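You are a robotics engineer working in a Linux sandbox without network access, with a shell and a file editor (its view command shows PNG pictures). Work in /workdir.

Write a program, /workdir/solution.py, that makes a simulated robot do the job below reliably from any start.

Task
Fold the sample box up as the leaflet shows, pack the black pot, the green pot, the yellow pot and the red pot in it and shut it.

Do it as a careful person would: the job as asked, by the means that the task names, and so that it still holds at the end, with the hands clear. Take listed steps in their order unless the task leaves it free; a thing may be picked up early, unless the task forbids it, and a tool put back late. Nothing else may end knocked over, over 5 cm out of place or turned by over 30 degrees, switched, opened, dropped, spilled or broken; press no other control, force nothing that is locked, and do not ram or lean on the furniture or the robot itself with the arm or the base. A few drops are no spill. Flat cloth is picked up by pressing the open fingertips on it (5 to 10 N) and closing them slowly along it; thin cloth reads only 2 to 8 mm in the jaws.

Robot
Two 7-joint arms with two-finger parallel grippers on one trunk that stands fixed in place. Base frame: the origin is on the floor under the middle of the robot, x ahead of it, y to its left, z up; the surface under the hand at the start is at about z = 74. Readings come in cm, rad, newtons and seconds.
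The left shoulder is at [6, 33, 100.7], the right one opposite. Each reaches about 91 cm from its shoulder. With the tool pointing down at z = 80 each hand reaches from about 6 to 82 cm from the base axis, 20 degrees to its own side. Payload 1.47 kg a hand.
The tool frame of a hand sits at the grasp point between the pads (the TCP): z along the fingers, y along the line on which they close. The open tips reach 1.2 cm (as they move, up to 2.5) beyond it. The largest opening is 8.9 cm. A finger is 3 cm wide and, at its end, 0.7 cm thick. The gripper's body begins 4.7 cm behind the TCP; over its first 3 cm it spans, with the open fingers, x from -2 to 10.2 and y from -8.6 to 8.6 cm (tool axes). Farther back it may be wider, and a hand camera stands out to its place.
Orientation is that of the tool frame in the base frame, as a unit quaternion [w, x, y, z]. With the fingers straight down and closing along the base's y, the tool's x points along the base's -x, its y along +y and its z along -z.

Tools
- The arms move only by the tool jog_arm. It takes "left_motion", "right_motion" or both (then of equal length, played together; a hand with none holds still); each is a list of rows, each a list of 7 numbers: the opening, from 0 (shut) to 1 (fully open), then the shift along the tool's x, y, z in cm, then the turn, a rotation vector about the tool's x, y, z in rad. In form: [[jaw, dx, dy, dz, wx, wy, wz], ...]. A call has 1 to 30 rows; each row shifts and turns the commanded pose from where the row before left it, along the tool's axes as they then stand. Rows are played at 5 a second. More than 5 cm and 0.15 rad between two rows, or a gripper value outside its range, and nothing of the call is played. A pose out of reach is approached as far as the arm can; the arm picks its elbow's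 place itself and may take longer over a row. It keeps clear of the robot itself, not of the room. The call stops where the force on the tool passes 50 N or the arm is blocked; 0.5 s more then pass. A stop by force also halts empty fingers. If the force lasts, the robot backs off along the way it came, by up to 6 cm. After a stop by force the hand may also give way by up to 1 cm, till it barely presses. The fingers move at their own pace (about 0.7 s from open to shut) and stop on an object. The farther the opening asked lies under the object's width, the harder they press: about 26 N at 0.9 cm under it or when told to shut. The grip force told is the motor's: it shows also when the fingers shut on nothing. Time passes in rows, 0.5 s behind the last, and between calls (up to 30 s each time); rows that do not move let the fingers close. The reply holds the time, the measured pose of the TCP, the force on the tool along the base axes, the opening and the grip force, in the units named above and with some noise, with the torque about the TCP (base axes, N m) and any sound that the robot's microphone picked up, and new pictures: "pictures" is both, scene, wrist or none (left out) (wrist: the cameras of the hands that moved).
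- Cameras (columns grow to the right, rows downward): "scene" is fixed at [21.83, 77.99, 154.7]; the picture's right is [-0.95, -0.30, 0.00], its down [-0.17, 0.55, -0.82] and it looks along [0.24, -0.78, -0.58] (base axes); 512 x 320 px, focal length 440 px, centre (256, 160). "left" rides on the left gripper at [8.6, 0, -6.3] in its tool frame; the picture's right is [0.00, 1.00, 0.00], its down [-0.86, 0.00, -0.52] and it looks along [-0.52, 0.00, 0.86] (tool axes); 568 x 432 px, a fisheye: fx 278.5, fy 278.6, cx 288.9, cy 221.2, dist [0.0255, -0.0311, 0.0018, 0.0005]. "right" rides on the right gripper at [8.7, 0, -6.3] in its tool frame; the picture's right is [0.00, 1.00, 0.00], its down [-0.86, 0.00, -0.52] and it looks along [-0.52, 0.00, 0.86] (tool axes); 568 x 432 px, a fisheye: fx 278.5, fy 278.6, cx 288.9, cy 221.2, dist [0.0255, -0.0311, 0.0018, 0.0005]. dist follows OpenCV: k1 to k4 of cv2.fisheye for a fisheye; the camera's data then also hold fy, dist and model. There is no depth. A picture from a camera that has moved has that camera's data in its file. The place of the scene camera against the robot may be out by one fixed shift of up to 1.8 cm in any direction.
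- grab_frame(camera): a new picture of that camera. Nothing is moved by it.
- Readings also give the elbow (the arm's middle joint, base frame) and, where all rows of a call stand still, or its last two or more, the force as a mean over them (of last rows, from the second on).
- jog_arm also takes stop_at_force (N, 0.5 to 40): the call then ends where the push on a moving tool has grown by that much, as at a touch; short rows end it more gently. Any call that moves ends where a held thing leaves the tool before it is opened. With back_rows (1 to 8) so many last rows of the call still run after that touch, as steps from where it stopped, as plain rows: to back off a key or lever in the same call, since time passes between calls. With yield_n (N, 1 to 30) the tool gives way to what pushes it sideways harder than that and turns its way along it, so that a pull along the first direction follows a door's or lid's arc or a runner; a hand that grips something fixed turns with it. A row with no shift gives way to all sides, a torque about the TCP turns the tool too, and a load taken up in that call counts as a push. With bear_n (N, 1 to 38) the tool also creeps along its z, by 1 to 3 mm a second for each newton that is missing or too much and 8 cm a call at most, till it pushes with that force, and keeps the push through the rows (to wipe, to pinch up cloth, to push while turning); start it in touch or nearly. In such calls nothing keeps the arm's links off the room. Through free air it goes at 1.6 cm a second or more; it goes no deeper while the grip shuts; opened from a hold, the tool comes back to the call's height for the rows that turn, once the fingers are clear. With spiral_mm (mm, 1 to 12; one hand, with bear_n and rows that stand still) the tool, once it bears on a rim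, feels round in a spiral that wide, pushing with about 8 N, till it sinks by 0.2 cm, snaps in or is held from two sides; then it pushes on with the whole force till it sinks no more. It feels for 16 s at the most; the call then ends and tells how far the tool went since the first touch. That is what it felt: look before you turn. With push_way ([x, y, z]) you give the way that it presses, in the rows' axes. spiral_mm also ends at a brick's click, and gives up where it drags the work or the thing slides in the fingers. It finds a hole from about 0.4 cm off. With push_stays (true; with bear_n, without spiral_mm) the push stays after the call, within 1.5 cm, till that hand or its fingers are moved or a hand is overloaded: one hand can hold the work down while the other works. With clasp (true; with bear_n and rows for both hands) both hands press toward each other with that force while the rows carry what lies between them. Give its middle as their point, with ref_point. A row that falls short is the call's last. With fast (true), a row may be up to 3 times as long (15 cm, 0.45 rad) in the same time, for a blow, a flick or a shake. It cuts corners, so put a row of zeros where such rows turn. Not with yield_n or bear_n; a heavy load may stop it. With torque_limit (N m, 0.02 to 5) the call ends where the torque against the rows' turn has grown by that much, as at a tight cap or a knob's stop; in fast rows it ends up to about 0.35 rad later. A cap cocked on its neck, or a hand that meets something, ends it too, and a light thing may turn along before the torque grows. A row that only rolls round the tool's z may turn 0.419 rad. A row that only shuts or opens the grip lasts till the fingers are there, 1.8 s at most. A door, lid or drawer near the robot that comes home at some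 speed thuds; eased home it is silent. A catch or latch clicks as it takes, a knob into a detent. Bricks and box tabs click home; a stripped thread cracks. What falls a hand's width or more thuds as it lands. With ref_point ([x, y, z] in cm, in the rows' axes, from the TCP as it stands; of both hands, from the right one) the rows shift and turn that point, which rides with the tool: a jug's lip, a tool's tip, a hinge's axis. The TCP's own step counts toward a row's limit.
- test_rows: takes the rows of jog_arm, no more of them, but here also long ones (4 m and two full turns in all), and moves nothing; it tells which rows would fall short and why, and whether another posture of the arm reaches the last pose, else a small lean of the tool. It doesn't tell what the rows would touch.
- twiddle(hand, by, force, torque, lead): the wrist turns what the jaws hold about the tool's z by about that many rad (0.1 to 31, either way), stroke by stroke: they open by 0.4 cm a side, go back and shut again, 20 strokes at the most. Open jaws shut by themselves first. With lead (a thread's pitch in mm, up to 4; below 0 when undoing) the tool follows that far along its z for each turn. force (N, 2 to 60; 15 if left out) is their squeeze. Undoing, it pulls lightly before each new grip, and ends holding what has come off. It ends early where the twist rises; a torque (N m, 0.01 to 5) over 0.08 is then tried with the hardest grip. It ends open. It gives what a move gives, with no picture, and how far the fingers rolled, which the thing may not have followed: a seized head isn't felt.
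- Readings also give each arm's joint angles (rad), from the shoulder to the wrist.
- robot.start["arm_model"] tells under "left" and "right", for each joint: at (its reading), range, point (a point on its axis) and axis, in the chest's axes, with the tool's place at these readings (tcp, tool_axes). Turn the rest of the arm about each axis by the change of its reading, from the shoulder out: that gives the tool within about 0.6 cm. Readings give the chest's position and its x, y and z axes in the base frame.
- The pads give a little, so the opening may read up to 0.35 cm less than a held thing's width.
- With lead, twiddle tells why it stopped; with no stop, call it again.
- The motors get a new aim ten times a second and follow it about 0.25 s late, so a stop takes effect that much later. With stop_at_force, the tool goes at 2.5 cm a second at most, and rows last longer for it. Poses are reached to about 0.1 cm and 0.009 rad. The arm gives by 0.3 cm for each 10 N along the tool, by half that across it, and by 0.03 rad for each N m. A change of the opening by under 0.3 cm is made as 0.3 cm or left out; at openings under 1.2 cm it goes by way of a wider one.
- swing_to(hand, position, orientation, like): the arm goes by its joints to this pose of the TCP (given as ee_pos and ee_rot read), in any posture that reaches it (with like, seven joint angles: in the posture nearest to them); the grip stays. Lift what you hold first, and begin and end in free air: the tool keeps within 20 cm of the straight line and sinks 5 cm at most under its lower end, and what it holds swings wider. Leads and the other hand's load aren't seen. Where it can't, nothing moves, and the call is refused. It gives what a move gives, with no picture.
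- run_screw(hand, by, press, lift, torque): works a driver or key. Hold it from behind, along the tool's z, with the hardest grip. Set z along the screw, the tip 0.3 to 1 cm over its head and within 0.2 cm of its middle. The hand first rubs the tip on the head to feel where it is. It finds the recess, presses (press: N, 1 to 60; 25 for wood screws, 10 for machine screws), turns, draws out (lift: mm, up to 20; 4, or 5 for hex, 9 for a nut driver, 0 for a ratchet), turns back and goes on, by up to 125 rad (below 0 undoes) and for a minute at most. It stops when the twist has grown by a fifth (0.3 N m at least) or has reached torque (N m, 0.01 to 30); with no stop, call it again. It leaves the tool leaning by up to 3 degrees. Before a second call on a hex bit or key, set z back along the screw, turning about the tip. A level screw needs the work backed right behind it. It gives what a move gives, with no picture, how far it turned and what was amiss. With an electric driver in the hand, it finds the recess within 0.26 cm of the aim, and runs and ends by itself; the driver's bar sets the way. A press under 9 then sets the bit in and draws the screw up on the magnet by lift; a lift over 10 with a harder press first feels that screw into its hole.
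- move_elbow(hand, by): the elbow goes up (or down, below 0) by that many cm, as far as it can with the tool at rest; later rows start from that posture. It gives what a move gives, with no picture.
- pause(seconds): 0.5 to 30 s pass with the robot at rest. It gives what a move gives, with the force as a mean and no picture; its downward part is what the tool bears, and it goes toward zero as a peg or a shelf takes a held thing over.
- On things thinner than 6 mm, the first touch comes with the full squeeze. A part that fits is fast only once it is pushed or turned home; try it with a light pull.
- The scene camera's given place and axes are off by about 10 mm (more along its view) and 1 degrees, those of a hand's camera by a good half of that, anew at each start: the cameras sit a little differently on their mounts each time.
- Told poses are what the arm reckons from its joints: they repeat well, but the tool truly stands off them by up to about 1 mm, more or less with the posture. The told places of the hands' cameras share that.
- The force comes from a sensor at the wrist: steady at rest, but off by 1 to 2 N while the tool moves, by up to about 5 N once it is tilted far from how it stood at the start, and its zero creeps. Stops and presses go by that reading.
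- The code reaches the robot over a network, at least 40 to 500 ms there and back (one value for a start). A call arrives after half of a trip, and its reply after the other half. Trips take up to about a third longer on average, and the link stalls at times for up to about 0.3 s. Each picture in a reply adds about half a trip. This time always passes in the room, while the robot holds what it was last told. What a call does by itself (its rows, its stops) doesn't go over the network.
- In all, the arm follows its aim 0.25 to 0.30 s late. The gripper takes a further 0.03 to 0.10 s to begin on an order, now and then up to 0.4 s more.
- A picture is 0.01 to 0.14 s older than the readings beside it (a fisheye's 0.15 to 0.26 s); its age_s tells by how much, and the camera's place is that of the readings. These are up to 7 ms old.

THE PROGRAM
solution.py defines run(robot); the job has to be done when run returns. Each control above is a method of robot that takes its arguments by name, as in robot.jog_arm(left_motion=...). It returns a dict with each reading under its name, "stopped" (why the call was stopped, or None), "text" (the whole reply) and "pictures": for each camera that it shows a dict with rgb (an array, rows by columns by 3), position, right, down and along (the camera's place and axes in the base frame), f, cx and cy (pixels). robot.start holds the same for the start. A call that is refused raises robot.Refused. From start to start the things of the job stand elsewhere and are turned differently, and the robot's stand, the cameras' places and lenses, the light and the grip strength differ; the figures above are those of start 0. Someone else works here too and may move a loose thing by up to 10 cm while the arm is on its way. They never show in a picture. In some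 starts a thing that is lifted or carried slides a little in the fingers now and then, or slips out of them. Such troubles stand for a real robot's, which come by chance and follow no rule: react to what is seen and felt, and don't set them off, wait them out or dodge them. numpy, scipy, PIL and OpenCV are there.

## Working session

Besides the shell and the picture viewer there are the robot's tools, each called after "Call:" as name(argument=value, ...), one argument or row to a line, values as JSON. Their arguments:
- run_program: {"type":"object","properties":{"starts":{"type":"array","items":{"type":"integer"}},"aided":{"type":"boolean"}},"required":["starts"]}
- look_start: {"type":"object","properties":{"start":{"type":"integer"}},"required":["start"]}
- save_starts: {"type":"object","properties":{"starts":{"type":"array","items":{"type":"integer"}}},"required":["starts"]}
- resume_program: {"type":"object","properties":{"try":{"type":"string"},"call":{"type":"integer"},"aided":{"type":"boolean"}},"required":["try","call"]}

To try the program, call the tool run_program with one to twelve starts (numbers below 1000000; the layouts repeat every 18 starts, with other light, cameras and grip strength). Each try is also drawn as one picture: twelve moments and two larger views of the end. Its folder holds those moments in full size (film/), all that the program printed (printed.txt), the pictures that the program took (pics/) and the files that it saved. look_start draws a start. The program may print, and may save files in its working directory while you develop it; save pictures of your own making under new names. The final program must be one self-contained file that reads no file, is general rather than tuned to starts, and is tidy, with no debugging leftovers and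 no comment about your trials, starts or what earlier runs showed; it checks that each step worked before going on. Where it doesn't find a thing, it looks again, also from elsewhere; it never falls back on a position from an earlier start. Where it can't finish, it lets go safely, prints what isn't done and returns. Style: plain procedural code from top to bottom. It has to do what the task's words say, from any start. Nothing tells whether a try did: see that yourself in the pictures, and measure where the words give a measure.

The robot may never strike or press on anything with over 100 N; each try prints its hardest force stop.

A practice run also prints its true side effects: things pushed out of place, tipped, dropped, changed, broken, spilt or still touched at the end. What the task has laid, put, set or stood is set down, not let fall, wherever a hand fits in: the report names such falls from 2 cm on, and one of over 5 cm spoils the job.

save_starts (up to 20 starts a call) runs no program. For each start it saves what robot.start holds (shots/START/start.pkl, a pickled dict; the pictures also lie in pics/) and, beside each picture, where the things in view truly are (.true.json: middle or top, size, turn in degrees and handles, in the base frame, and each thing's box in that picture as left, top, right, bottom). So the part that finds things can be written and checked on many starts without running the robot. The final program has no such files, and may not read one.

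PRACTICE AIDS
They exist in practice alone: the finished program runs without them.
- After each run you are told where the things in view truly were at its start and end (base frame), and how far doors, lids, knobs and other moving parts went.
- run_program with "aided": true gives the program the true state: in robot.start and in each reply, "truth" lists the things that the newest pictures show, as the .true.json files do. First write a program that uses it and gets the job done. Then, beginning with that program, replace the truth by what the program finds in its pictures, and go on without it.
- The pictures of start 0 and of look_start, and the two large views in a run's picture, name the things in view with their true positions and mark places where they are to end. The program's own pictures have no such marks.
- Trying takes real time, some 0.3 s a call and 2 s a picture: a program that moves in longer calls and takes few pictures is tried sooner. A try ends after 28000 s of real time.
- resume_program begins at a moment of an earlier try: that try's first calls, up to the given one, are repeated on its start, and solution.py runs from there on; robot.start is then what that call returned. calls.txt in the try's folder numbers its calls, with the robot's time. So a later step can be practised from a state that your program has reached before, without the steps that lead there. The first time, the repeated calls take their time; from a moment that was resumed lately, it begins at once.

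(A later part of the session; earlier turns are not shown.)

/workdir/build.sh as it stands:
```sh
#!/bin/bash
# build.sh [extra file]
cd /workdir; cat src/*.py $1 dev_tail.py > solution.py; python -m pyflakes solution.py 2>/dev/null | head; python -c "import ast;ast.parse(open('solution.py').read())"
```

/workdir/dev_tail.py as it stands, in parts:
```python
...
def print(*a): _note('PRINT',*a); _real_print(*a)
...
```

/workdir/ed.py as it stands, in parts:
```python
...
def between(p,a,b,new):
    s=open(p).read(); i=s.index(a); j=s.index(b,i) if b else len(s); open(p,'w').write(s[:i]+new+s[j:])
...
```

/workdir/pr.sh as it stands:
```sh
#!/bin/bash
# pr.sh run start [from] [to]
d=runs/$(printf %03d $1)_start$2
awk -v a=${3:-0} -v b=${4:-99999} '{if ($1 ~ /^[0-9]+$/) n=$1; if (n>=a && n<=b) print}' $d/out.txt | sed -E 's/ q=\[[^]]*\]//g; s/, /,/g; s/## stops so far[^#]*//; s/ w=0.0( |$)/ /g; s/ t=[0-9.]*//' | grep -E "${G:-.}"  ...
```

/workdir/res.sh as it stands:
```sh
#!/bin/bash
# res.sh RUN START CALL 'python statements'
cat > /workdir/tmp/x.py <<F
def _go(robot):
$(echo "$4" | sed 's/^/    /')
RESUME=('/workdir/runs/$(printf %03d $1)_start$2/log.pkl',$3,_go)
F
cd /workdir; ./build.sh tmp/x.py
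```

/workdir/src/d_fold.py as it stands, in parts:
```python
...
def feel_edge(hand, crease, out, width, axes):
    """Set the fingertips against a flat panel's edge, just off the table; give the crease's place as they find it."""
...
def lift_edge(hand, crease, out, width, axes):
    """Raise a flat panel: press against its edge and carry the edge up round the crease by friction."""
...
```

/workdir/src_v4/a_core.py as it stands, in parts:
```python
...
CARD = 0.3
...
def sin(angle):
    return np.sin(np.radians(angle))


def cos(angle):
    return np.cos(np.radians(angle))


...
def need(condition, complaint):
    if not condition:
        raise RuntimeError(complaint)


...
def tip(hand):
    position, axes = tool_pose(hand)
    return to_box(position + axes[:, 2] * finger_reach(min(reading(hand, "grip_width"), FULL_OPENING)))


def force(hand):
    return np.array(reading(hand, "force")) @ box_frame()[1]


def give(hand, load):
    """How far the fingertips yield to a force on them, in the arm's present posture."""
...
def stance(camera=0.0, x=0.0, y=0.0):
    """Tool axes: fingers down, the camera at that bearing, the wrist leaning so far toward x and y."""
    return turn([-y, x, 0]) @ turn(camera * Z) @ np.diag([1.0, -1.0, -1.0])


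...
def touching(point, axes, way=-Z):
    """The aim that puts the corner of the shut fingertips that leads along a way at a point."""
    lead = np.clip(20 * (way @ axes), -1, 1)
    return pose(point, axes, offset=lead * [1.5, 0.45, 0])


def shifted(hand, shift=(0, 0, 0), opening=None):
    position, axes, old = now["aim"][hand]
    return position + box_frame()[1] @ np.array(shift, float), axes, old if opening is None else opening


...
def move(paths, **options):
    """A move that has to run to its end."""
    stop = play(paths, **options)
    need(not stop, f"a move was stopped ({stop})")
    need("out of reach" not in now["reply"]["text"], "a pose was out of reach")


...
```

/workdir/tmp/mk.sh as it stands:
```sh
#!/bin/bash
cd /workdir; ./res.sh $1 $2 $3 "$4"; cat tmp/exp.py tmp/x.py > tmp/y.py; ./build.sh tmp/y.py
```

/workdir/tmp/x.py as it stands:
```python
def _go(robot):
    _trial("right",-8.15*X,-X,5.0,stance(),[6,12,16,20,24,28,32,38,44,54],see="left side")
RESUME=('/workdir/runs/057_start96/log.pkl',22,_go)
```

Call:
resume_program(
  try="057_start96",
  call=22,
  aided=true,
)

```text
start 96: the program ran to its end; ended at 66 s after 13 calls; force stops 0; side effects: sb box is still touched; picture: runs/062_start96/film.png
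truly, at the start (base frame, cm): sample box middle [43.3, 0.1, 74.1], turned 0.0 degrees; black pot middle [64.6, 12.4, 75.2], turned 44.0 degrees; sample box inside top [43.3, 0.3, 74.3], turned 0.0 degrees; green pot middle [66.7, -5.2, 75.2], turned 45.0 degrees; yellow pot middle [63.0, -26.1, 75.2], turned 1.0 degrees; red pot middle [66.8, -14.3, 75.2], turned 59.0 degrees; sample box lid middle [43.4, 22.0, 74.1], turned to 0.0 degrees (shut 90.0, open 0.0); sample box inner wall middle [43.3, -16.9, 74.1], turned to -0.0 degrees (shut 90.0, open 0.0); sample box back wall middle [43.3, 11.3, 74.1], turned to -0.0 degrees (shut 90.0, open 0.0); sample box wall top middle [43.3, -14.0, 74.1], turned to -0.0 degrees (shut 90.0, open 0.0); sample box left lid wing middle [33.7, 22.4, 74.1], turned to 0.0 degrees (shut 90.0, open 0.0); sample box right lid wing middle [53.1, 22.3, 74.1], turned to 0.0 degrees (shut 90.0, open 0.0); sample box left back ear middle [32.6, 11.3, 74.1], turned to 0.0 degrees (shut 90.0, open 0.0); sample box front wall middle [43.3, -11.1, 74.1], turned to -0.0 degrees (shut 90.0, open 0.0); sample box left front ear middle [32.6, -11.1, 74.1], turned to -0.0 degrees (shut 90.0, open 0.0); sample box right back ear middle [54.0, 11.2, 74.1], turned to 0.0 degrees (shut 90.0, open 0.0)
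truly, at the end (base frame, cm): sample box middle [43.5, 0.1, 74.1], turned 0.0 degrees; black pot middle [64.6, 12.4, 75.2], turned 44.0 degrees; sample box inside top [43.5, 0.3, 74.3], turned 0.0 degrees; green pot middle [66.7, -5.2, 75.2], turned 45.0 degrees; yellow pot middle [63.0, -26.1, 75.2], turned 1.0 degrees; sample box left side middle [32.7, 0.1, 74.2], turned to 0.1 degrees (shut 90.0, open 0.0); sample box right side middle [54.2, 0.1, 74.1], turned to 0.2 degrees (shut 90.0, open 0.0); sample box right back ear middle [54.2, 11.2, 74.2], turned to 0.1 degrees (shut 90.0, open 0.0); sample box back wall middle [43.5, 11.3, 74.1], turned to 0.2 degrees (shut 90.0, open 0.0); sample box left front ear middle [32.7, -11.1, 74.2], turned to 0.1 degrees (shut 90.0, open 0.0); sample box left back ear middle [32.8, 11.3, 74.2], turned to 0.2 degrees (shut 90.0, open 0.0); sample box right front ear middle [54.1, -11.2, 74.2], turned to 0.0 degrees (shut 90.0, open 0.0); sample box front wall middle [43.4, -11.1, 74.2], turned to 0.0 degrees (shut 90.0, open 0.0); sample box wall top middle [43.4, -14.0, 74.2], turned to -0.0 degrees (shut 90.0, open 0.0); sample box right lid wing middle [53.2, 22.3, 74.2], turned to 0.0 degrees (shut 90.0, open 0.0); sample box lid middle [43.5, 22.0, 74.2], turned to -0.1 degrees (shut 90.0, open 0.0)
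truly, parts that move: sample box lid turns from 90 (shut) to 0 (open) degrees: 0 at the start, -0.1 to 0 on the way, -0.1 at the end; sample box inner wall turns from 90 (shut) to 0 (open) degrees: -0 at the start, -0 to -0 on the way, -0 at the end; sample box back wall turns from 90 (shut) to 0 (open) degrees: -0 at the start, -0 to 0.2 on the way, 0.2 at the end; sample box wall top turns from 90 (shut) to 0 (open) degrees: -0 at the start, -0 to -0 on the way, -0 at the end; sample box left lid wing turns from 90 (shut) to 0 (open) degrees: 0 at the start, 0 to 0 on the way, 0 at the end; sample box right lid wing turns from 90 (shut) to 0 (open) degrees: 0 at the start, 0 to 0 on the way, 0 at the end; sample box left back ear turns from 90 (shut) to 0 (open) degrees: 0 at the start, 0 to 0.2 on the way, 0.2 at the end; sample box front wall turns from 90 (shut) to 0 (open) degrees: -0 at the start, -0 to -0 on the way, 0 at the end
a=6 tip r 4.96 ang 2.7 true [2.7] F 14.9 -0.5 N 14.9 T 1.2
a=12 tip r 4.91 ang 7.5 true [7.4] F 14.6 -1.0 N 14.3 T 2.9
a=16 tip r 4.87 ang 11.3 true [10.9] F 14.2 -1.0 N 13.7 T 3.8
a=20 tip r 4.07 ang 23.6 true [0.1] F 0.1 0.1 N 0.1 T -0.1
```

```bash
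cd /workdir; cat > tmp/exp.py <<'EOF'
def _trial(hand,crease,out,width,axes,push=17,deg=2,lag=1.0,end=21,bias=0.0,grow=0.0):
    def at(reach, height, load=0 * Z):
        return touching(felt + reach * out + height * Z - give(hand, load), axes, -out)
    felt, idle = feel_edge(hand, crease, out, width, axes)
    move({hand: [at(width, bias, min(push,12) * out), at(width, bias, push * out)]}, dwell=2)
    f0=force(hand)-idle; z1=tip(hand)[2]
    extra = give(hand, np.clip(push - (force(hand) - idle) @ out, -6, 10) * out) @ out
    arc = [at(width * cos(a) - extra * (1 - a / 54), width * sin(a) - lag*min(0.3, a / 30)+bias,
              (push - a / 10+grow*a) * (cos(a) * out + sin(a) * Z) + min(4, a / 4) * (sin(a) * out - cos(a) * Z))
           for a in (0, 0, *np.linspace(0, end,int(end/deg)+1)[1:])]
    move({hand: arc}, dwell=2)
    f=force(hand)-idle; t=tip(hand)
    move({hand: [shifted(hand,1.5*out),at(width+1,2),at(width-1.5,2)]},step=1.5)
    return crease+((felt-crease)@out)*out, f'{"OK" if f@out>3 else "--"}({z1:.2f},{f0@out:.0f},{f0[2]:.0f}|{t[2]:.1f},{f@out:.0f})'
def _series(hand,c,out,width,axes,variants,n):
    res=[[] for v in variants]
    for i in range(n):
        for kw,r in zip(variants,res):
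            try: c,s=_trial(hand,c,out,width,axes,**kw)
            except RuntimeError as e: s='nf'; move({hand:[shifted(hand,2*Z)]})
            r.append(s)
    for kw,r in zip(variants,res): print(kw,*r)
EOF
tmp/mk.sh 57 96 22 '_series("right",-8.15*X,-X,5.0,stance(),[{},dict(push=10),dict(push=13),dict(push=22),dict(bias=-0.08),dict(push=12,bias=-0.08),dict(deg=5)],6)'
```

```text
(no output)
```

Call:
resume_program(
  try="057_start96",
  call=22,
)

```text
start 96: the program ran to its end; ended at 944 s after 457 calls; force stops 0; side effects: sb box is still touched; picture: runs/063_start96/film.png
truly, at the start (base frame, cm): sample box middle [43.3, 0.1, 74.1], turned 0.0 degrees; black pot middle [64.6, 12.4, 75.2], turned 44.0 degrees; sample box inside top [43.3, 0.3, 74.3], turned 0.0 degrees; green pot middle [66.7, -5.2, 75.2], turned 45.0 degrees; yellow pot middle [63.0, -26.1, 75.2], turned 1.0 degrees; red pot middle [66.8, -14.3, 75.2], turned 59.0 degrees; sample box lid middle [43.4, 22.0, 74.1], turned to 0.0 degrees (shut 90.0, open 0.0); sample box inner wall middle [43.3, -16.9, 74.1], turned to -0.0 degrees (shut 90.0, open 0.0); sample box back wall middle [43.3, 11.3, 74.1], turned to -0.0 degrees (shut 90.0, open 0.0); sample box wall top middle [43.3, -14.0, 74.1], turned to -0.0 degrees (shut 90.0, open 0.0); sample box left lid wing middle [33.7, 22.4, 74.1], turned to 0.0 degrees (shut 90.0, open 0.0); sample box right lid wing middle [53.1, 22.3, 74.1], turned to 0.0 degrees (shut 90.0, open 0.0); sample box left back ear middle [32.6, 11.3, 74.1], turned to 0.0 degrees (shut 90.0, open 0.0); sample box front wall middle [43.3, -11.1, 74.1], turned to -0.0 degrees (shut 90.0, open 0.0); sample box left front ear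 middle [32.6, -11.1, 74.1], turned to -0.0 degrees (shut 90.0, open 0.0); sample box right back ear middle [54.0, 11.2, 74.1], turned to 0.0 degrees (shut 90.0, open 0.0)
truly, at the end (base frame, cm): sample box middle [43.9, 0.0, 74.1], turned 1.0 degrees; black pot middle [64.6, 12.4, 75.2], turned 44.0 degrees; sample box inside top [43.8, 0.2, 74.3], turned 1.0 degrees; green pot middle [66.7, -5.2, 75.2], turned 45.0 degrees; yellow pot middle [63.0, -26.1, 75.2], turned 1.0 degrees; sample box left side middle [33.2, -0.2, 74.7], turned to 11.2 degrees (shut 90.0, open 0.0); sample box right side middle [54.6, 0.2, 74.2], turned to 0.9 degrees (shut 90.0, open 0.0); sample box right back ear middle [54.4, 11.4, 74.2], turned to 0.3 degrees (shut 90.0, open 0.0); sample box back wall middle [43.7, 11.3, 74.2], turned to 0.2 degrees (shut 90.0, open 0.0); sample box left front ear middle [33.4, -11.4, 74.7], turned to 0.0 degrees (shut 90.0, open 0.0); sample box left back ear middle [33.0, 11.0, 74.6], turned to 0.1 degrees (shut 90.0, open 0.0); sample box right front ear middle [54.7, -11.0, 74.2], turned to -0.0 degrees (shut 90.0, open 0.0); sample box front wall middle [44.0, -11.2, 74.2], turned to 0.1 degrees (shut 90.0, open 0.0); sample box wall top middle [44.1, -14.1, 74.2], turned to -0.1 degrees (shut 90.0, open 0.0); sample box lid middle [43.5, 22.0, 74.2], turned to -0.2 degrees (shut 90.0, open 0.0); sample box right lid wing middle [53.1, 22.5, 74.2], turned to 0.0 degrees (shut 90.0, open 0.0)
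truly, parts that move: sample box lid turns from 90 (shut) to 0 (open) degrees: 0 at the start, -0.5 to 0 on the way, -0.2 at the end; sample box inner wall turns from 90 (shut) to 0 (open) degrees: -0 at the start, -0 to -0 on the way, -0 at the end; sample box back wall turns from 90 (shut) to 0 (open) degrees: -0 at the start, -0 to 0.5 on the way, 0.2 at the end; sample box wall top turns from 90 (shut) to 0 (open) degrees: -0 at the start, -0.1 to -0 on the way, -0.1 at the end; sample box left lid wing turns from 90 (shut) to 0 (open) degrees: 0 at the start, 0 to 0 on the way, 0 at the end; sample box right lid wing turns from 90 (shut) to 0 (open) degrees: 0 at the start, 0 to 0.1 on the way, 0 at the end; sample box left back ear turns from 90 (shut) to 0 (open) degrees: 0 at the start, 0 to 0.2 on the way, 0.1 at the end; sample box front wall turns from 90 (shut) to 0 (open) degrees: -0 at the start, -0 to 0.1 on the way, 0.1 at the end
{} --(0.15,17,2|1.9,-0) OK(0.15,16,0|1.6,15) OK(0.28,14,1|1.7,13) OK(0.60,13,2|2.0,9) nf nf
{'push': 10} --(0.16,9,-0|1.9,0) OK(0.21,8,-0|1.7,9) OK(0.30,8,0|1.8,6) OK(0.57,4,-0|2.0,4) nf nf
{'push': 13} --(0.18,11,0|1.9,-0) OK(0.15,12,1|1.6,12) OK(0.29,11,1|1.7,8) OK(0.68,6,1|2.1,5) nf nf
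{'push': 22} OK(0.14,21,2|1.5,18) OK(0.19,20,2|1.6,19) OK(0.38,20,3|1.9,15) OK(0.60,15,2|2.1,11) nf nf
{'bias': -0.08} OK(0.05,17,0|1.4,17) OK(0.17,16,2|1.6,13) OK(0.27,14,2|1.7,11) nf nf nf
{'push': 12, 'bias': -0.08} --(0.17,12,1|1.8,-0) OK(0.12,11,2|1.5,8) OK(0.24,9,1|1.7,6) nf nf OK(0.45,3,-0|1.9,5)
{'deg': 5} OK(0.17,16,1|1.6,16) OK(0.28,15,2|1.7,13) OK(0.45,13,2|1.8,10) nf nf nf
```

```bash
cd /workdir; cat > tmp/exp.py <<'EOF'
def _trial(hand,crease,out,width,axes,push=20,end=15,bias=0.0):
    def at(reach, height, load=0 * Z):
        return touching(felt + reach * out + height * Z - give(hand, load), axes, -out)
    felt, idle = feel_edge(hand, crease, out, width, axes)
    move({hand: [at(width, bias, min(push,12) * out), at(width, bias, push * out)]}, dwell=2)
    f0=force(hand)-idle; z1=tip(hand)[2]
    def A(a,p): return at(width * cos(a), width * sin(a) - min(0.3, a / 30)+bias, p * (cos(a) * out + sin(a) * Z) + min(4, a / 4) * (sin(a) * out - cos(a) * Z))
    move({hand: [A(a,push) for a in np.linspace(0,end,5)]}, dwell=2)
    s=f'z={z1:.2f} F0={f0@out:.0f},{f0[2]:.0f}:'
    for p in range(push-3,1,-3):
        f=force(hand)-idle; a=np.degrees(np.arcsin((tip(hand)[2]-z1)/width))
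        if f@out<1.5: s+=' slip'; break
        s+=f' ({a:.0f}d N{f@out*cos(a)+f[2]*sin(a):.0f} T{f@out*sin(a)-f[2]*cos(a):.1f})'
        move({hand:[A(end,p)]},dwell=2)
    move({hand: [shifted(hand,1.5*out),at(width+1,2),at(width-1.5,2)]},step=1.5)
    return crease+((felt-crease)@out)*out, s
def _series(hand,c,out,width,variants,n):
    for kw in variants:
        for i in range(n):
            try: c,s=_trial(hand,c,out,width,stance(*kw[0]),**kw[1])
            except RuntimeError as e: s='nf'; move({hand:[shifted(hand,2*Z)]})
            print(kw,s)
EOF
tmp/mk.sh 57 96 22 '_series("right",-8.15*X,-X,5.0,[((0,),{}),((0,),dict(bias=-.1)),((0,),dict(bias=.05)),((0,6),{}),((0,-2),{})],3)'
```

```text
(no output)
```

Call:
resume_program(
  try="057_start96",
  call=22,
)

```text
start 96: the program ran to its end; ended at 323 s after 162 calls; force stops 0; side effects: sb box is still touched; picture: runs/064_start96/film.png
truly, at the start (base frame, cm): sample box middle [43.3, 0.1, 74.1], turned 0.0 degrees; black pot middle [64.6, 12.4, 75.2], turned 44.0 degrees; sample box inside top [43.3, 0.3, 74.3], turned 0.0 degrees; green pot middle [66.7, -5.2, 75.2], turned 45.0 degrees; yellow pot middle [63.0, -26.1, 75.2], turned 1.0 degrees; red pot middle [66.8, -14.3, 75.2], turned 59.0 degrees; sample box lid middle [43.4, 22.0, 74.1], turned to 0.0 degrees (shut 90.0, open 0.0); sample box inner wall middle [43.3, -16.9, 74.1], turned to -0.0 degrees (shut 90.0, open 0.0); sample box back wall middle [43.3, 11.3, 74.1], turned to -0.0 degrees (shut 90.0, open 0.0); sample box wall top middle [43.3, -14.0, 74.1], turned to -0.0 degrees (shut 90.0, open 0.0); sample box left lid wing middle [33.7, 22.4, 74.1], turned to 0.0 degrees (shut 90.0, open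 0.0); sample box right lid wing middle [53.1, 22.3, 74.1], turned to 0.0 degrees (shut 90.0, open 0.0); sample box left back ear middle [32.6, 11.3, 74.1], turned to 0.0 degrees (shut 90.0, open 0.0); sample box front wall middle [43.3, -11.1, 74.1], turned to -0.0 degrees (shut 90.0, open 0.0); sample box left front ear middle [32.6, -11.1, 74.1], turned to -0.0 degrees (shut 90.0, open 0.0); sample box right back ear middle [54.0, 11.2, 74.1], turned to 0.0 degrees (shut 90.0, open 0.0)
truly, at the end (base frame, cm): sample box middle [44.2, 0.1, 74.1], turned 1.0 degrees; black pot middle [64.6, 12.4, 75.2], turned 44.0 degrees; sample box inside top [44.2, 0.2, 74.3], turned 1.0 degrees; green pot middle [66.7, -5.2, 75.2], turned 45.0 degrees; yellow pot middle [63.0, -26.1, 75.2], turned 1.0 degrees; sample box left side middle [33.4, -0.2, 74.2], turned to 0.1 degrees (shut 90.0, open 0.0); sample box right side middle [54.9, 0.3, 74.2], turned to 0.4 degrees (shut 90.0, open 0.0); sample box right back ear middle [54.6, 11.5, 74.2], turned to 0.3 degrees (shut 90.0, open 0.0); sample box back wall middle [43.9, 11.3, 74.1], turned to 0.1 degrees (shut 90.0, open 0.0); sample box left back ear middle [33.2, 11.0, 74.2], turned to 0.4 degrees (shut 90.0, open 0.0); sample box left front ear middle [33.7, -11.4, 74.2], turned to 0.1 degrees (shut 90.0, open 0.0); sample box right front ear middle [55.1, -10.9, 74.2], turned to -0.0 degrees (shut 90.0, open 0.0); sample box front wall middle [44.4, -11.2, 74.2], turned to 0.0 degrees (shut 90.0, open 0.0); sample box wall top middle [44.5, -14.1, 74.2], turned to -0.0 degrees (shut 90.0, open 0.0); sample box lid middle [43.6, 22.0, 74.2], turned to -0.1 degrees (shut 90.0, open 0.0); sample box right lid wing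 middle [53.3, 22.5, 74.2], turned to 0.0 degrees (shut 90.0, open 0.0)
truly, parts that move: sample box lid turns from 90 (shut) to 0 (open) degrees: 0 at the start, -0.2 to 0 on the way, -0.1 at the end; sample box inner wall turns from 90 (shut) to 0 (open) degrees: -0 at the start, -0 to -0 on the way, -0 at the end; sample box back wall turns from 90 (shut) to 0 (open) degrees: -0 at the start, -0 to 0.2 on the way, 0.1 at the end; sample box wall top turns from 90 (shut) to 0 (open) degrees: -0 at the start, -0 to -0 on the way, -0 at the end; sample box left lid wing turns from 90 (shut) to 0 (open) degrees: 0 at the start, 0 to 0 on the way, 0 at the end; sample box right lid wing turns from 90 (shut) to 0 (open) degrees: 0 at the start, 0 to 0 on the way, 0 at the end; sample box left back ear turns from 90 (shut) to 0 (open) degrees: 0 at the start, 0 to 0.4 on the way, 0.4 at the end; sample box front wall turns from 90 (shut) to 0 (open) degrees: -0 at the start, -0 to -0 on the way, 0 at the end
((0,), {}) z=0.11 F0=19,1: (10d N18 T3.7) (11d N15 T3.8) (11d N12 T2.8) slip
((0,), {}) z=0.17 F0=19,0: (10d N18 T3.8) (11d N15 T3.7) (11d N12 T3.3) (11d N10 T3.2) slip
((0,), {}) z=0.19 F0=18,0: (9d N19 T2.7) (10d N15 T3.1) (10d N13 T3.3) slip
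((0,), {'bias': -0.1}) z=0.04 F0=19,3: (9d N19 T3.4) (10d N17 T3.4) (10d N14 T3.0) (10d N10 T3.0) (11d N6 T3.2) (11d N5 T3.2)
((0,), {'bias': -0.1}) z=0.15 F0=19,3: (9d N19 T3.1) (9d N17 T3.2) (10d N14 T3.3) (10d N11 T3.3) slip
((0,), {'bias': -0.1}) z=0.14 F0=19,3: (9d N20 T2.9) (9d N16 T3.6) (9d N14 T2.8) (10d N11 T3.3) slip
((0,), {'bias': 0.05}) z=0.26 F0=17,0: (10d N18 T3.3) (10d N16 T3.4) slip
((0,), {'bias': 0.05}) z=0.25 F0=17,-0: (9d N18 T2.9) (10d N16 T3.3) (10d N13 T2.7) (10d N9 T3.3) slip
((0,), {'bias': 0.05}) z=0.19 F0=16,-0: (10d N17 T3.5) (10d N14 T3.2) (10d N12 T2.8) slip
((0, 6), {}) z=0.44 F0=18,1: (10d N18 T3.1) (10d N15 T3.5) (10d N12 T3.4) slip
((0, 6), {}) z=0.32 F0=17,1: (10d N18 T2.7) (10d N15 T3.1) (10d N12 T2.7) (10d N9 T2.7) slip
((0, 6), {}) z=0.25 F0=18,1: (10d N19 T3.2) (10d N15 T3.1) (11d N13 T3.4) (10d N10 T3.2) (11d N6 T3.0) slip
((0, -2), {}) z=0.07 F0=18,5: (8d N18 T3.4) (9d N16 T3.3) (9d N13 T2.7) (9d N11 T3.0) (10d N7 T3.0) slip
((0, -2), {}) z=0.06 F0=18,5: (8d N18 T2.9) (9d N16 T2.1) (9d N13 T2.6) (9d N11 T3.2) (10d N7 T3.4) slip
((0, -2), {}) z=0.03 F0=19,5: (8d N19 T2.8) (9d N15 T3.2) (9d N14 T3.2) (9d N11 T2.9) (10d N7 T3.0) (9d N5 T2.3)
```

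```bash
cd /workdir; cat > tmp/e.py <<'EOF'
exec(open('ed.py').read())
between(D,'def feel_edge(','def lift_edge(','''def feel_edge(hand, crease, out, width, axes):
    """Brush the fingertips along the table against a flat panel's edge; give the crease's place as they find it."""
    def at(reach, height, load=0 * Z):
        return touching(crease + reach * out + height * Z - give(hand, load), axes, -out)

    move({hand: [at(width - 1.5, 0.5), at(width - 1.5, CARD, 6 * Z)]}, step=1, dwell=2)
    top = tip(hand)[2]
    level, reach = top - 0.33, width
    for slack in (0.0, 0.02, 0.04, 0.06, 0.08):
        move({hand: [shifted(hand, out + Z), at(width + 0.7, top + 0.6), at(width + 0.7, top)]}, step=1, dwell=2)
        idle = force(hand)
        move({hand: [at(width + 0.7, level), at(reach + 0.2, level)]
              + [at(reach - 0.2, level, load * out) for load in (0, 4, 8)]}, step=0.15, dwell=2)
        felt, high = force(hand) - idle, tip(hand)[2] - (top - 0.2)
        miss = (tip(hand) - crease) @ out - 1.5 - width
        if high > slack:
            level -= np.clip(high + 0.03, 0.05, 0.15)
        elif miss > 0.4 or felt[2] > 9:
            level += 0.1
        elif felt @ out < 4 + 0.4 * felt[2]:
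            reach = max(reach - 0.25, width - 0.5)
        else:
            return crease + miss * out + tip(hand)[2] * Z, idle
    need(False, "the panel's edge was not felt")


''')
EOF
cat ed.py | head -20; python tmp/e.py; sed -n '/^def feel_edge/,/^def push_up/p' src/d_fold.py | tail -25
tmp/mk.sh 57 96 22 '_series("right",-8.15*X,-X,5.0,[((0,),{}),((0,2),{}),((0,-1),{})],4)'
```

```text
def sub(p,a,b):
    s=open(p).read(); assert s.count(a)==1,(p,a,s.count(a)); open(p,'w').write(s.replace(a,b))
def between(p,a,b,new):
    s=open(p).read(); i=s.index(a); j=s.index(b,i) if b else len(s); open(p,'w').write(s[:i]+new+s[j:])
A,B,C,D,E,F=[f'/workdir/src/{n}.py' for n in ('a_core','b_vision','c_look','d_fold','e_pots','f_run')]
            return crease + miss * out + tip(hand)[2] * Z, idle
    need(False, "the panel's edge was not felt")


def lift_edge(hand, crease, out, width, axes):
    """Raise a flat panel: press against its edge and carry the edge up round the crease by friction."""
    def at(reach, height, load=0 * Z):
        return touching(felt + reach * out + height * Z - give(hand, load), axes, -out)

    for _ in range(3):
        felt, idle = feel_edge(hand, crease, out, width, axes)
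        move({hand: [at(width, 0, 12 * out), at(width, 0, EDGE_PUSH * out)]}, dwell=2)
        extra = give(hand, np.clip(EDGE_PUSH - (force(hand) - idle) @ out, -6, 10) * out) @ out
        arc = [at(width * cos(a) - extra * (1 - a / 54), width * sin(a) - min(0.3, a / 30),
                  (EDGE_PUSH - a / 10) * (cos(a) * out + sin(a) * Z) + min(4, a / 4) * (sin(a) * out - cos(a) * Z))
               for a in (0, 0, *range(2, 36, 2), *range(36, 55, 3))]
        move({hand: arc}, dwell=2)
        raised = (force(hand) - idle) @ out > 1.5
        move({hand: [at(reach, width * sin(54) - 0.6) for reach in (0.8 * width, width + 0.5)]}, step=1.5)
        if raised:
            return
    need(False, "the panel's edge slipped off the fingers")


def push_up(hand, crease, out, width, axes):
```

Call:
resume_program(
  try="057_start96",
  call=22,
)

```text
start 96: the program ran to its end; ended at 264 s after 90 calls; force stops 1, the hardest at 50 N; side effects: sb box is still touched; picture: runs/065_start96/film.png
truly, at the start (base frame, cm): sample box middle [43.3, 0.1, 74.1], turned 0.0 degrees; black pot middle [64.6, 12.4, 75.2], turned 44.0 degrees; sample box inside top [43.3, 0.3, 74.3], turned 0.0 degrees; green pot middle [66.7, -5.2, 75.2], turned 45.0 degrees; yellow pot middle [63.0, -26.1, 75.2], turned 1.0 degrees; red pot middle [66.8, -14.3, 75.2], turned 59.0 degrees; sample box lid middle [43.4, 22.0, 74.1], turned to 0.0 degrees (shut 90.0, open 0.0); sample box inner wall middle [43.3, -16.9, 74.1], turned to -0.0 degrees (shut 90.0, open 0.0); sample box back wall middle [43.3, 11.3, 74.1], turned to -0.0 degrees (shut 90.0, open 0.0); sample box wall top middle [43.3, -14.0, 74.1], turned to -0.0 degrees (shut 90.0, open 0.0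); sample box left lid wing middle [33.7, 22.4, 74.1], turned to 0.0 degrees (shut 90.0, open 0.0); sample box right lid wing middle [53.1, 22.3, 74.1], turned to 0.0 degrees (shut 90.0, open 0.0); sample box left back ear middle [32.6, 11.3, 74.1], turned to 0.0 degrees (shut 90.0, open 0.0); sample box front wall middle [43.3, -11.1, 74.1], turned to -0.0 degrees (shut 90.0, open 0.0); sample box left front ear middle [32.6, -11.1, 74.1], turned to -0.0 degrees (shut 90.0, open 0.0); sample box right back ear middle [54.0, 11.2, 74.1], turned to 0.0 degrees (shut 90.0, open 0.0)
truly, at the end (base frame, cm): sample box middle [43.5, 0.1, 74.1], turned 0.0 degrees; black pot middle [64.6, 12.4, 75.2], turned 44.0 degrees; sample box inside top [43.5, 0.3, 74.3], turned 0.0 degrees; green pot middle [66.7, -5.2, 75.2], turned 45.0 degrees; yellow pot middle [63.0, -26.1, 75.2], turned 1.0 degrees; sample box left side middle [32.8, 0.1, 74.2], turned to -0.0 degrees (shut 90.0, open 0.0); sample box right side middle [54.2, 0.1, 74.2], turned to 0.1 degrees (shut 90.0, open 0.0); sample box right back ear middle [54.2, 11.3, 74.2], turned to 0.1 degrees (shut 90.0, open 0.0); sample box back wall middle [43.5, 11.3, 74.1], turned to 0.0 degrees (shut 90.0, open 0.0); sample box left back ear middle [32.8, 11.3, 74.2], turned to 0.3 degrees (shut 90.0, open 0.0); sample box left front ear middle [32.8, -11.2, 74.2], turned to 0.3 degrees (shut 90.0, open 0.0); sample box right front ear middle [54.2, -11.2, 74.2], turned to -0.0 degrees (shut 90.0, open 0.0); sample box front wall middle [43.5, -11.1, 74.2], turned to 0.0 degrees (shut 90.0, open 0.0); sample box wall top middle [43.5, -14.0, 74.2], turned to -0.0 degrees (shut 90.0, open 0.0); sample box right lid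 wing middle [53.2, 22.4, 74.2], turned to 0.0 degrees (shut 90.0, open 0.0); sample box lid middle [43.5, 22.0, 74.2], turned to -0.0 degrees (shut 90.0, open 0.0)
truly, parts that move: sample box lid turns from 90 (shut) to 0 (open) degrees: 0 at the start, -0.2 to 0 on the way, -0 at the end; sample box inner wall turns from 90 (shut) to 0 (open) degrees: -0 at the start, -0 to -0 on the way, -0 at the end; sample box back wall turns from 90 (shut) to 0 (open) degrees: -0 at the start, -0 to 0.1 on the way, 0 at the end; sample box wall top turns from 90 (shut) to 0 (open) degrees: -0 at the start, -0 to -0 on the way, -0 at the end; sample box left lid wing turns from 90 (shut) to 0 (open) degrees: 0 at the start, 0 to 0 on the way, 0 at the end; sample box right lid wing turns from 90 (shut) to 0 (open) degrees: 0 at the start, 0 to 0 on the way, 0 at the end; sample box left back ear turns from 90 (shut) to 0 (open) degrees: 0 at the start, 0 to 0.3 on the way, 0.3 at the end; sample box front wall turns from 90 (shut) to 0 (open) degrees: -0 at the start, -0 to 0.1 on the way, 0 at the end
((0,), {}) nf
((0,), {}) z=0.02 F0=20,-1: slip
((0,), {}) z=-0.03 F0=19,1: slip
((0,), {}) z=0.48 F0=-0,0: slip
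((0, 2), {}) z=0.05 F0=16,-0: slip
((0, 2), {}) z=0.06 F0=18,-1: slip
((0, 2), {}) z=-0.05 F0=15,1: slip
((0, 2), {}) z=-0.07 F0=14,0: slip
((0, -1), {}) z=-0.23 F0=12,0: slip
((0, -1), {}) z=-0.15 F0=13,0: slip
((0, -1), {}) z=-0.11 F0=12,0: slip
((0, -1), {}) z=0.45 F0=0,0: slip
```

```bash
cd /workdir; G=feel_edge W=120 ./pr.sh 65 96 | head -30; G='hold_down.press|feel_edge' W=120 ./pr.sh 54 18 | grep -B2 -m1 -E 'tip=\[-1[0-9.]*,2'; G='hold_down.press' W=120 ./pr.sh 54 18 | tail -22
```

```text
23 feel_edge.move | r tip=[-13.33,-0.04,0.29] e=[-0.0,0.1,0.3] F=[-2.0,-0.9,7.2] 
24 feel_edge.move | r tip=[-15.41,0.0,0.29] e=[-0.0,0.0,-0.0] F=[-0.3,0.1,-0.2] 
25 feel_edge.move | r tip=[-15.03,-0.03,0.01] e=[-1.1,-0.1,-0.1] F=[-18.4,-1.4,5.4] 
29 feel_edge.move | r tip=[-13.11,-0.1,0.28] e=[0.1,0.0,0.3] F=[0.3,-1.3,4.3] 
30 feel_edge.move | r tip=[-15.31,0.0,0.31] e=[0.0,-0.0,0.0] F=[-0.5,-0.0,0.0] 
31 feel_edge.move | r tip=[-15.04,-0.0,0.01] e=[-1.1,-0.1,-0.1] F=[-18.1,-0.9,4.1] 
35 feel_edge.move | r tip=[-13.62,-0.01,0.28] e=[0.0,0.1,0.3] F=[-1.0,-1.4,5.3] 
36 feel_edge.move | r tip=[-15.79,0.08,0.34] e=[-0.1,0.1,0.1] F=[-0.4,-0.1,-0.2] 
37 feel_edge.move | r tip=[-14.48,0.1,0.12] e=[-0.2,0.0,0.0] F=[-3.8,-0.4,0.8] 
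38 feel_edge.move | r tip=[-15.81,0.1,0.32] e=[-0.1,0.1,0.0] F=[-0.4,-0.0,0.0] 
39 feel_edge.move | r tip=[-15.05,0.05,-0.05] e=[-0.7,-0.0,-0.1] F=[-10.9,-1.2,3.2] 
43 feel_edge.move | r tip=[-13.73,0.04,0.28] e=[-0.1,0.2,0.3] F=[-0.3,-0.2,3.8] 
44 feel_edge.move | r tip=[-15.84,0.07,0.36] e=[-0.1,0.1,0.1] F=[-0.4,-0.0,-0.1] 
45 feel_edge.move | r tip=[-15.05,0.06,-0.01] e=[-0.7,0.0,-0.1] F=[-10.7,-0.0,0.8] 
49 feel_edge.move | r tip=[-13.69,-0.03,0.3] e=[-0.0,0.1,0.3] F=[-0.3,-0.1,4.1] 
50 feel_edge.move | r tip=[-15.93,0.09,0.45] e=[-0.2,0.1,0.1] F=[-0.4,0.3,0.1] 
51 feel_edge.move | r tip=[-15.08,0.11,0.03] e=[-0.7,0.0,-0.1] F=[-8.6,0.1,0.1] 
55 feel_edge.move | r tip=[-13.84,0.04,0.32] e=[-0.2,0.2,0.3] F=[-1.2,-0.1,6.4] 
56 feel_edge.move | r tip=[-16.0,0.12,0.34] e=[-0.2,0.1,-0.0] F=[-0.3,0.2,0.0] 
57 feel_edge.move | r tip=[-15.04,0.15,0.04] e=[-0.7,0.1,-0.2] F=[-8.1,0.7,0.6] 
61 feel_edge.move | r tip=[-13.81,0.05,0.3] e=[-0.2,0.2,0.2] F=[-0.1,0.4,5.3] 
62 feel_edge.move | r tip=[-16.03,0.09,0.33] e=[-0.3,0.1,-0.0] F=[-0.0,0.2,0.0] 
63 feel_edge.move | r tip=[-15.06,0.08,-0.07] e=[-0.8,0.0,-0.2] F=[-7.2,-1.4,1.4] 
67 feel_edge.move | r tip=[-13.9,0.03,0.3] e=[-0.3,0.2,0.2] F=[-1.1,-2.5,8.4] 
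68 feel_edge.move | r tip=[-16.12,0.05,0.25] e=[-0.4,0.1,-0.1] F=[-0.2,0.7,0.3] 
69 feel_edge.move | r tip=[-15.05,0.13,-0.08] e=[-0.7,0.1,-0.3] F=[-5.6,-0.1,0.1] 
73 feel_edge.move | r tip=[-13.96,0.1,0.24] e=[-0.3,0.2,0.3] F=[-0.8,0.5,8.8] 
74 feel_edge.move | r tip=[-16.16,0.07,-0.01] e=[-0.4,0.1,-0.2] F=[-0.5,0.3,0.0] 
75 feel_edge.move | r tip=[-15.03,0.13,-0.17] e=[-0.7,0.1,-0.2] F=[-4.5,0.1,1.7] 
76 feel_edge.move | r tip=[-16.19,0.1,0.03] e=[-0.4,0.1,-0.2] F=[-0.4,0.2,-0.1] 
253 hold_down.press.move | l tip=[5.26,21.01,0.45] e=[0.5,-0.5,2.4] F=[-5.0,-4.1,30.8] 
254 hold_down.press.move | l tip=[5.29,21.04,0.44] e=[0.6,-0.6,2.7] F=[-4.1,-2.8,33.7] 
255 lift_edge.feel_edge.move | r tip=[-12.17,23.01,0.29] e=[-0.0,0.0,0.3] F=[-1.9,0.6,5.9] 
140 hold_down.press.move | r tip=[-0.24,2.73,0.64] e=[0.1,0.1,0.7] F=[-2.9,0.3,13.4] 
141 hold_down.press.move | r tip=[-0.24,2.72,0.63] e=[0.4,0.3,1.4] F=[-1.3,-1.1,25.2] 
142 hold_down.press.move | r tip=[-0.25,2.72,0.63] e=[0.5,0.4,1.6] F=[-2.0,-0.6,27.4] 
161 hold_down.press.move | r tip=[-0.23,2.81,0.64] e=[0.1,0.0,0.7] F=[-3.7,2.1,14.8] 
162 hold_down.press.move | r tip=[-0.23,2.8,0.63] e=[0.4,0.2,1.3] F=[-2.5,-0.5,24.5] 
163 hold_down.press.move | r tip=[-0.22,2.81,0.63] e=[0.5,0.3,1.6] F=[-1.6,-0.4,27.8] 
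220 hold_down.press.move | r tip=[-0.09,2.74,0.8] e=[0.3,0.2,0.9] F=[-3.1,2.5,15.8] 
221 hold_down.press.move | r tip=[-0.09,2.75,0.78] e=[0.5,0.4,1.5] F=[-2.9,2.2,26.0] 
222 hold_down.press.move | r tip=[-0.08,2.74,0.78] e=[0.6,0.5,1.7] F=[-3.1,1.9,29.5] 
252 hold_down.press.move | l tip=[5.26,21.03,0.48] e=[0.1,-0.2,1.3] F=[-5.1,-4.8,19.4] 
253 hold_down.press.move | l tip=[5.26,21.01,0.45] e=[0.5,-0.5,2.4] F=[-5.0,-4.1,30.8] 
254 hold_down.press.move | l tip=[5.29,21.04,0.44] e=[0.6,-0.6,2.7] F=[-4.1,-2.8,33.7] 
281 hold_down.press.move | l tip=[5.29,20.98,0.5] e=[0.2,-0.1,1.3] F=[-4.4,-3.5,19.5] 
282 hold_down.press.move | l tip=[5.3,20.98,0.45] e=[0.5,-0.4,2.3] F=[-4.6,-2.6,31.4] 
283 hold_down.press.move | l tip=[5.3,20.98,0.45] e=[0.6,-0.5,2.6] F=[-5.4,-3.4,35.7] 
314 hold_down.press.move | l tip=[-3.22,22.04,0.61] e=[0.2,-0.2,1.4] F=[-3.9,-3.9,22.4] 
315 hold_down.press.move | l tip=[-3.22,22.03,0.61] e=[0.4,-0.5,2.2] F=[-3.8,-4.2,32.5] 
338 hold_down.press.move | l tip=[-0.25,20.14,0.29] e=[0.2,-0.2,1.3] F=[-1.8,-2.4,18.2] 
339 hold_down.press.move | l tip=[-0.25,20.14,0.27] e=[0.6,-0.6,2.3] F=[-1.1,-2.4,30.5] 
340 hold_down.press.move | l tip=[-0.25,20.14,0.27] e=[0.7,-0.7,2.6] F=[-0.5,-1.4,34.0] 
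360 hold_down.press.move | l tip=[-0.24,0.3,0.61] e=[0.1,-0.0,0.6] F=[-4.8,-2.1,18.0] 
361 hold_down.press.move | l tip=[-0.23,0.3,0.6] e=[0.3,-0.1,0.9] F=[-4.4,-1.9,23.3] 
```

```bash
cd /workdir; cat > tmp/e.py <<'EOF'
exec(open('ed.py').read())
between(D,'def feel_edge(','def lift_edge(','''def feel_edge(hand, crease, out, width, axes):
    """Find a flat panel's edge from just off the table, then slide the fingertips down it to the table.

    Gives the crease's place as the fingertips find it, and the force that is read in free air.
    """
    def at(reach, height, load=0 * Z):
        return touching(crease + reach * out + height * Z - give(hand, load), axes, -out)

    move({hand: [at(width - 1.5, 0.5), at(width - 1.5, CARD, 6 * Z)]}, step=1, dwell=2)
    top = tip(hand)[2]
    level, reach = top - 0.14, width
    for _ in range(5):
        move({hand: [shifted(hand, out + Z), at(width + 0.7, top + 0.6)]
              + [at(width + 0.7, level + above) for above in (0.3, 0.1, 0)]}, step=1, dwell=2)
        if abs(tip(hand)[2] - (top - 0.14)) > 0.06:
            level += top - 0.14 - tip(hand)[2]
            move({hand: [at(width + 0.7, level)]}, dwell=2)
        idle = force(hand)
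        move({hand: [at(reach + 0.2, level)] + [at(reach - 0.2, level, load * out) for load in (0, 3, 6)]},
             step=0.5, dwell=2)
        miss, high = (tip(hand) - crease) @ out - 1.5 - width, tip(hand)[2] - (top - 0.14)
        if miss > 0.4:
            level += 0.1
        elif high > 0.1:
            level -= min(high, 0.13)
        elif (force(hand) - idle) @ out < 3:
            reach, level = max(reach - 0.2, width - 0.4), level - 0.03
        else:
            move({hand: [at(width + miss, level - deeper, out) for deeper in (0, 0, 0.08, 0.16, 0.22)]}, dwell=2)
            return crease + miss * out + tip(hand)[2] * Z, idle
    need(False, "the panel's edge was not felt")


''')
EOF
python tmp/e.py; tmp/mk.sh 57 96 22 '_series("right",-8.15*X,-X,5.0,[((0,),{})],8)'
```

```text
(no output)
```

Call:
resume_program(
  try="057_start96",
  call=22,
)

```text
start 96: the program ran to its end; ended at 212 s after 94 calls; force stops 0; side effects: sb box is still touched; picture: runs/066_start96/film.png
truly, at the start (base frame, cm): sample box middle [43.3, 0.1, 74.1], turned 0.0 degrees; black pot middle [64.6, 12.4, 75.2], turned 44.0 degrees; sample box inside top [43.3, 0.3, 74.3], turned 0.0 degrees; green pot middle [66.7, -5.2, 75.2], turned 45.0 degrees; yellow pot middle [63.0, -26.1, 75.2], turned 1.0 degrees; red pot middle [66.8, -14.3, 75.2], turned 59.0 degrees; sample box lid middle [43.4, 22.0, 74.1], turned to 0.0 degrees (shut 90.0, open 0.0); sample box inner wall middle [43.3, -16.9, 74.1], turned to -0.0 degrees (shut 90.0, open 0.0); sample box back wall middle [43.3, 11.3, 74.1], turned to -0.0 degrees (shut 90.0, open 0.0); sample box wall top middle [43.3, -14.0, 74.1], turned to -0.0 degrees (shut 90.0, open 0.0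); sample box left lid wing middle [33.7, 22.4, 74.1], turned to 0.0 degrees (shut 90.0, open 0.0); sample box right lid wing middle [53.1, 22.3, 74.1], turned to 0.0 degrees (shut 90.0, open 0.0); sample box left back ear middle [32.6, 11.3, 74.1], turned to 0.0 degrees (shut 90.0, open 0.0); sample box front wall middle [43.3, -11.1, 74.1], turned to -0.0 degrees (shut 90.0, open 0.0); sample box left front ear middle [32.6, -11.1, 74.1], turned to -0.0 degrees (shut 90.0, open 0.0); sample box right back ear middle [54.0, 11.2, 74.1], turned to 0.0 degrees (shut 90.0, open 0.0)
truly, at the end (base frame, cm): sample box middle [44.0, 0.0, 74.1], turned 1.0 degrees; black pot middle [64.6, 12.4, 75.2], turned 44.0 degrees; sample box inside top [44.0, 0.2, 74.3], turned 1.0 degrees; green pot middle [66.7, -5.2, 75.2], turned 45.0 degrees; yellow pot middle [63.0, -26.1, 75.2], turned 1.0 degrees; sample box left side middle [33.3, -0.2, 74.2], turned to 0.2 degrees (shut 90.0, open 0.0); sample box right side middle [54.7, 0.2, 74.2], turned to 0.4 degrees (shut 90.0, open 0.0); sample box right back ear middle [54.5, 11.4, 74.2], turned to 0.2 degrees (shut 90.0, open 0.0); sample box back wall middle [43.8, 11.2, 74.2], turned to 0.2 degrees (shut 90.0, open 0.0); sample box left back ear middle [33.1, 10.9, 74.2], turned to 0.2 degrees (shut 90.0, open 0.0); sample box left front ear middle [33.5, -11.5, 74.2], turned to 0.0 degrees (shut 90.0, open 0.0); sample box right front ear middle [54.9, -11.0, 74.2], turned to -0.0 degrees (shut 90.0, open 0.0); sample box front wall middle [44.2, -11.2, 74.2], turned to 0.0 degrees (shut 90.0, open 0.0); sample box wall top middle [44.3, -14.1, 74.2], turned to -0.0 degrees (shut 90.0, open 0.0); sample box right lid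 wing middle [53.2, 22.5, 74.2], turned to 0.0 degrees (shut 90.0, open 0.0); sample box lid middle [43.5, 21.9, 74.2], turned to -0.1 degrees (shut 90.0, open 0.0)
truly, parts that move: sample box lid turns from 90 (shut) to 0 (open) degrees: 0 at the start, -0.2 to 0 on the way, -0.1 at the end; sample box inner wall turns from 90 (shut) to 0 (open) degrees: -0 at the start, -0 to -0 on the way, -0 at the end; sample box back wall turns from 90 (shut) to 0 (open) degrees: -0 at the start, -0 to 0.2 on the way, 0.2 at the end; sample box wall top turns from 90 (shut) to 0 (open) degrees: -0 at the start, -0 to -0 on the way, -0 at the end; sample box left lid wing turns from 90 (shut) to 0 (open) degrees: 0 at the start, 0 to 0 on the way, 0 at the end; sample box right lid wing turns from 90 (shut) to 0 (open) degrees: 0 at the start, 0 to 0 on the way, 0 at the end; sample box left back ear turns from 90 (shut) to 0 (open) degrees: 0 at the start, 0 to 0.2 on the way, 0.2 at the end; sample box front wall turns from 90 (shut) to 0 (open) degrees: -0 at the start, -0 to -0 on the way, 0 at the end
((0,), {}) z=0.05 F0=17,0: (10d N18 T3.6) (10d N14 T3.6) (11d N11 T3.0) (11d N9 T3.1) slip
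((0,), {}) z=0.06 F0=17,0: (9d N17 T3.6) (9d N15 T3.3) (10d N12 T3.7) (11d N9 T3.1) slip
((0,), {}) z=0.04 F0=17,0: (9d N18 T3.6) (11d N15 T3.7) (10d N12 T3.2) (10d N10 T3.1) (11d N6 T3.3) slip
((0,), {}) z=0.04 F0=17,0: (10d N19 T3.0) (10d N16 T3.1) (10d N12 T3.5) (10d N10 T3.7) (10d N7 T3.1) slip
((0,), {}) z=0.05 F0=17,1: (9d N18 T3.4) (9d N16 T3.0) (9d N12 T3.4) (10d N10 T3.6) (10d N7 T3.0) slip
((0,), {}) z=0.04 F0=18,3: (9d N18 T3.1) (9d N15 T3.2) (10d N12 T3.2) (9d N10 T2.5) (10d N6 T3.1) slip
((0,), {}) z=0.06 F0=20,3: (8d N20 T3.5) (9d N17 T3.6) (10d N14 T2.7) (10d N10 T3.3) (10d N9 T3.5) slip
((0,), {}) z=0.04 F0=18,4: (9d N19 T3.2) (9d N16 T2.4) (9d N12 T2.9) (9d N10 T3.1) (10d N7 T3.0) slip
```

```bash
cd /workdir; G='feel_edge' W=120 ./pr.sh 66 96 | head -24
```

```text
23 feel_edge.move | r tip=[-13.26,-0.03,0.3] e=[0.0,0.1,0.3] F=[-0.0,0.6,4.7] 
24 feel_edge.move | r tip=[-15.42,-0.01,0.18] e=[-0.1,-0.0,0.0] F=[-0.3,0.1,-0.3] 
25 feel_edge.move | r tip=[-14.64,-0.05,0.12] e=[-0.5,-0.1,-0.2] F=[-9.6,-0.3,-0.1] 
26 feel_edge.move | r tip=[-14.67,0.03,0.0] e=[-0.1,0.0,0.0] F=[0.2,0.2,0.2] 
34 feel_edge.move | r tip=[-13.2,-0.1,0.28] e=[0.1,0.0,0.3] F=[-0.6,-1.2,6.5] 
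35 feel_edge.move | r tip=[-15.46,-0.01,0.19] e=[-0.1,-0.0,0.0] F=[-0.5,-0.0,0.0] 
36 feel_edge.move | r tip=[-14.45,0.02,0.18] e=[-0.4,-0.0,-0.1] F=[-4.7,-0.1,-0.2] 
37 feel_edge.move | r tip=[-14.48,0.01,0.02] e=[-0.1,0.0,0.1] F=[-0.1,0.1,0.6] 
45 feel_edge.move | r tip=[-13.12,-0.03,0.27] e=[-0.0,0.1,0.3] F=[-1.2,-1.2,6.3] 
46 feel_edge.move | r tip=[-15.23,-0.03,0.18] e=[-0.1,-0.0,0.0] F=[-0.6,-0.0,0.0] 
47 feel_edge.move | r tip=[-14.33,-0.05,0.14] e=[-0.4,-0.1,-0.1] F=[-6.5,-0.6,0.2] 
48 feel_edge.move | r tip=[-14.36,-0.03,0.01] e=[-0.1,-0.0,0.1] F=[-0.2,0.1,0.7] 
57 feel_edge.move | r tip=[-12.9,-0.05,0.26] e=[0.1,0.1,0.3] F=[-1.3,0.3,6.2] 
58 feel_edge.move | r tip=[-15.1,-0.06,0.13] e=[-0.1,-0.1,0.0] F=[-0.3,0.3,0.1] 
59 feel_edge.move | r tip=[-14.23,0.01,0.14] e=[-0.5,-0.0,-0.1] F=[-7.5,1.0,0.1] 
60 feel_edge.move | r tip=[-14.25,0.02,0.01] e=[-0.1,0.0,0.1] F=[0.3,0.2,1.5] 
69 feel_edge.move | r tip=[-12.83,0.03,0.29] e=[0.0,0.2,0.3] F=[-0.9,0.3,6.2] 
70 feel_edge.move | r tip=[-15.05,-0.03,0.13] e=[-0.1,-0.0,-0.0] F=[-0.3,0.1,0.0] 
71 feel_edge.move | r tip=[-14.16,-0.07,0.14] e=[-0.5,-0.1,-0.1] F=[-8.2,-1.7,1.8] 
72 feel_edge.move | r tip=[-14.17,-0.06,0.02] e=[-0.1,-0.1,0.1] F=[0.0,-0.3,2.4] 
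81 feel_edge.move | r tip=[-12.82,0.0,0.27] e=[-0.0,0.1,0.3] F=[-1.0,0.1,5.8] 
82 feel_edge.move | r tip=[-14.97,-0.09,0.11] e=[-0.1,-0.1,-0.0] F=[-0.5,0.3,-0.2] 
83 feel_edge.move | r tip=[-14.12,-0.09,0.15] e=[-0.5,-0.1,-0.1] F=[-8.9,-0.4,1.6] 
84 feel_edge.move | r tip=[-14.15,-0.05,0.01] e=[-0.1,-0.1,0.1] F=[-0.3,-0.4,2.1] 
```

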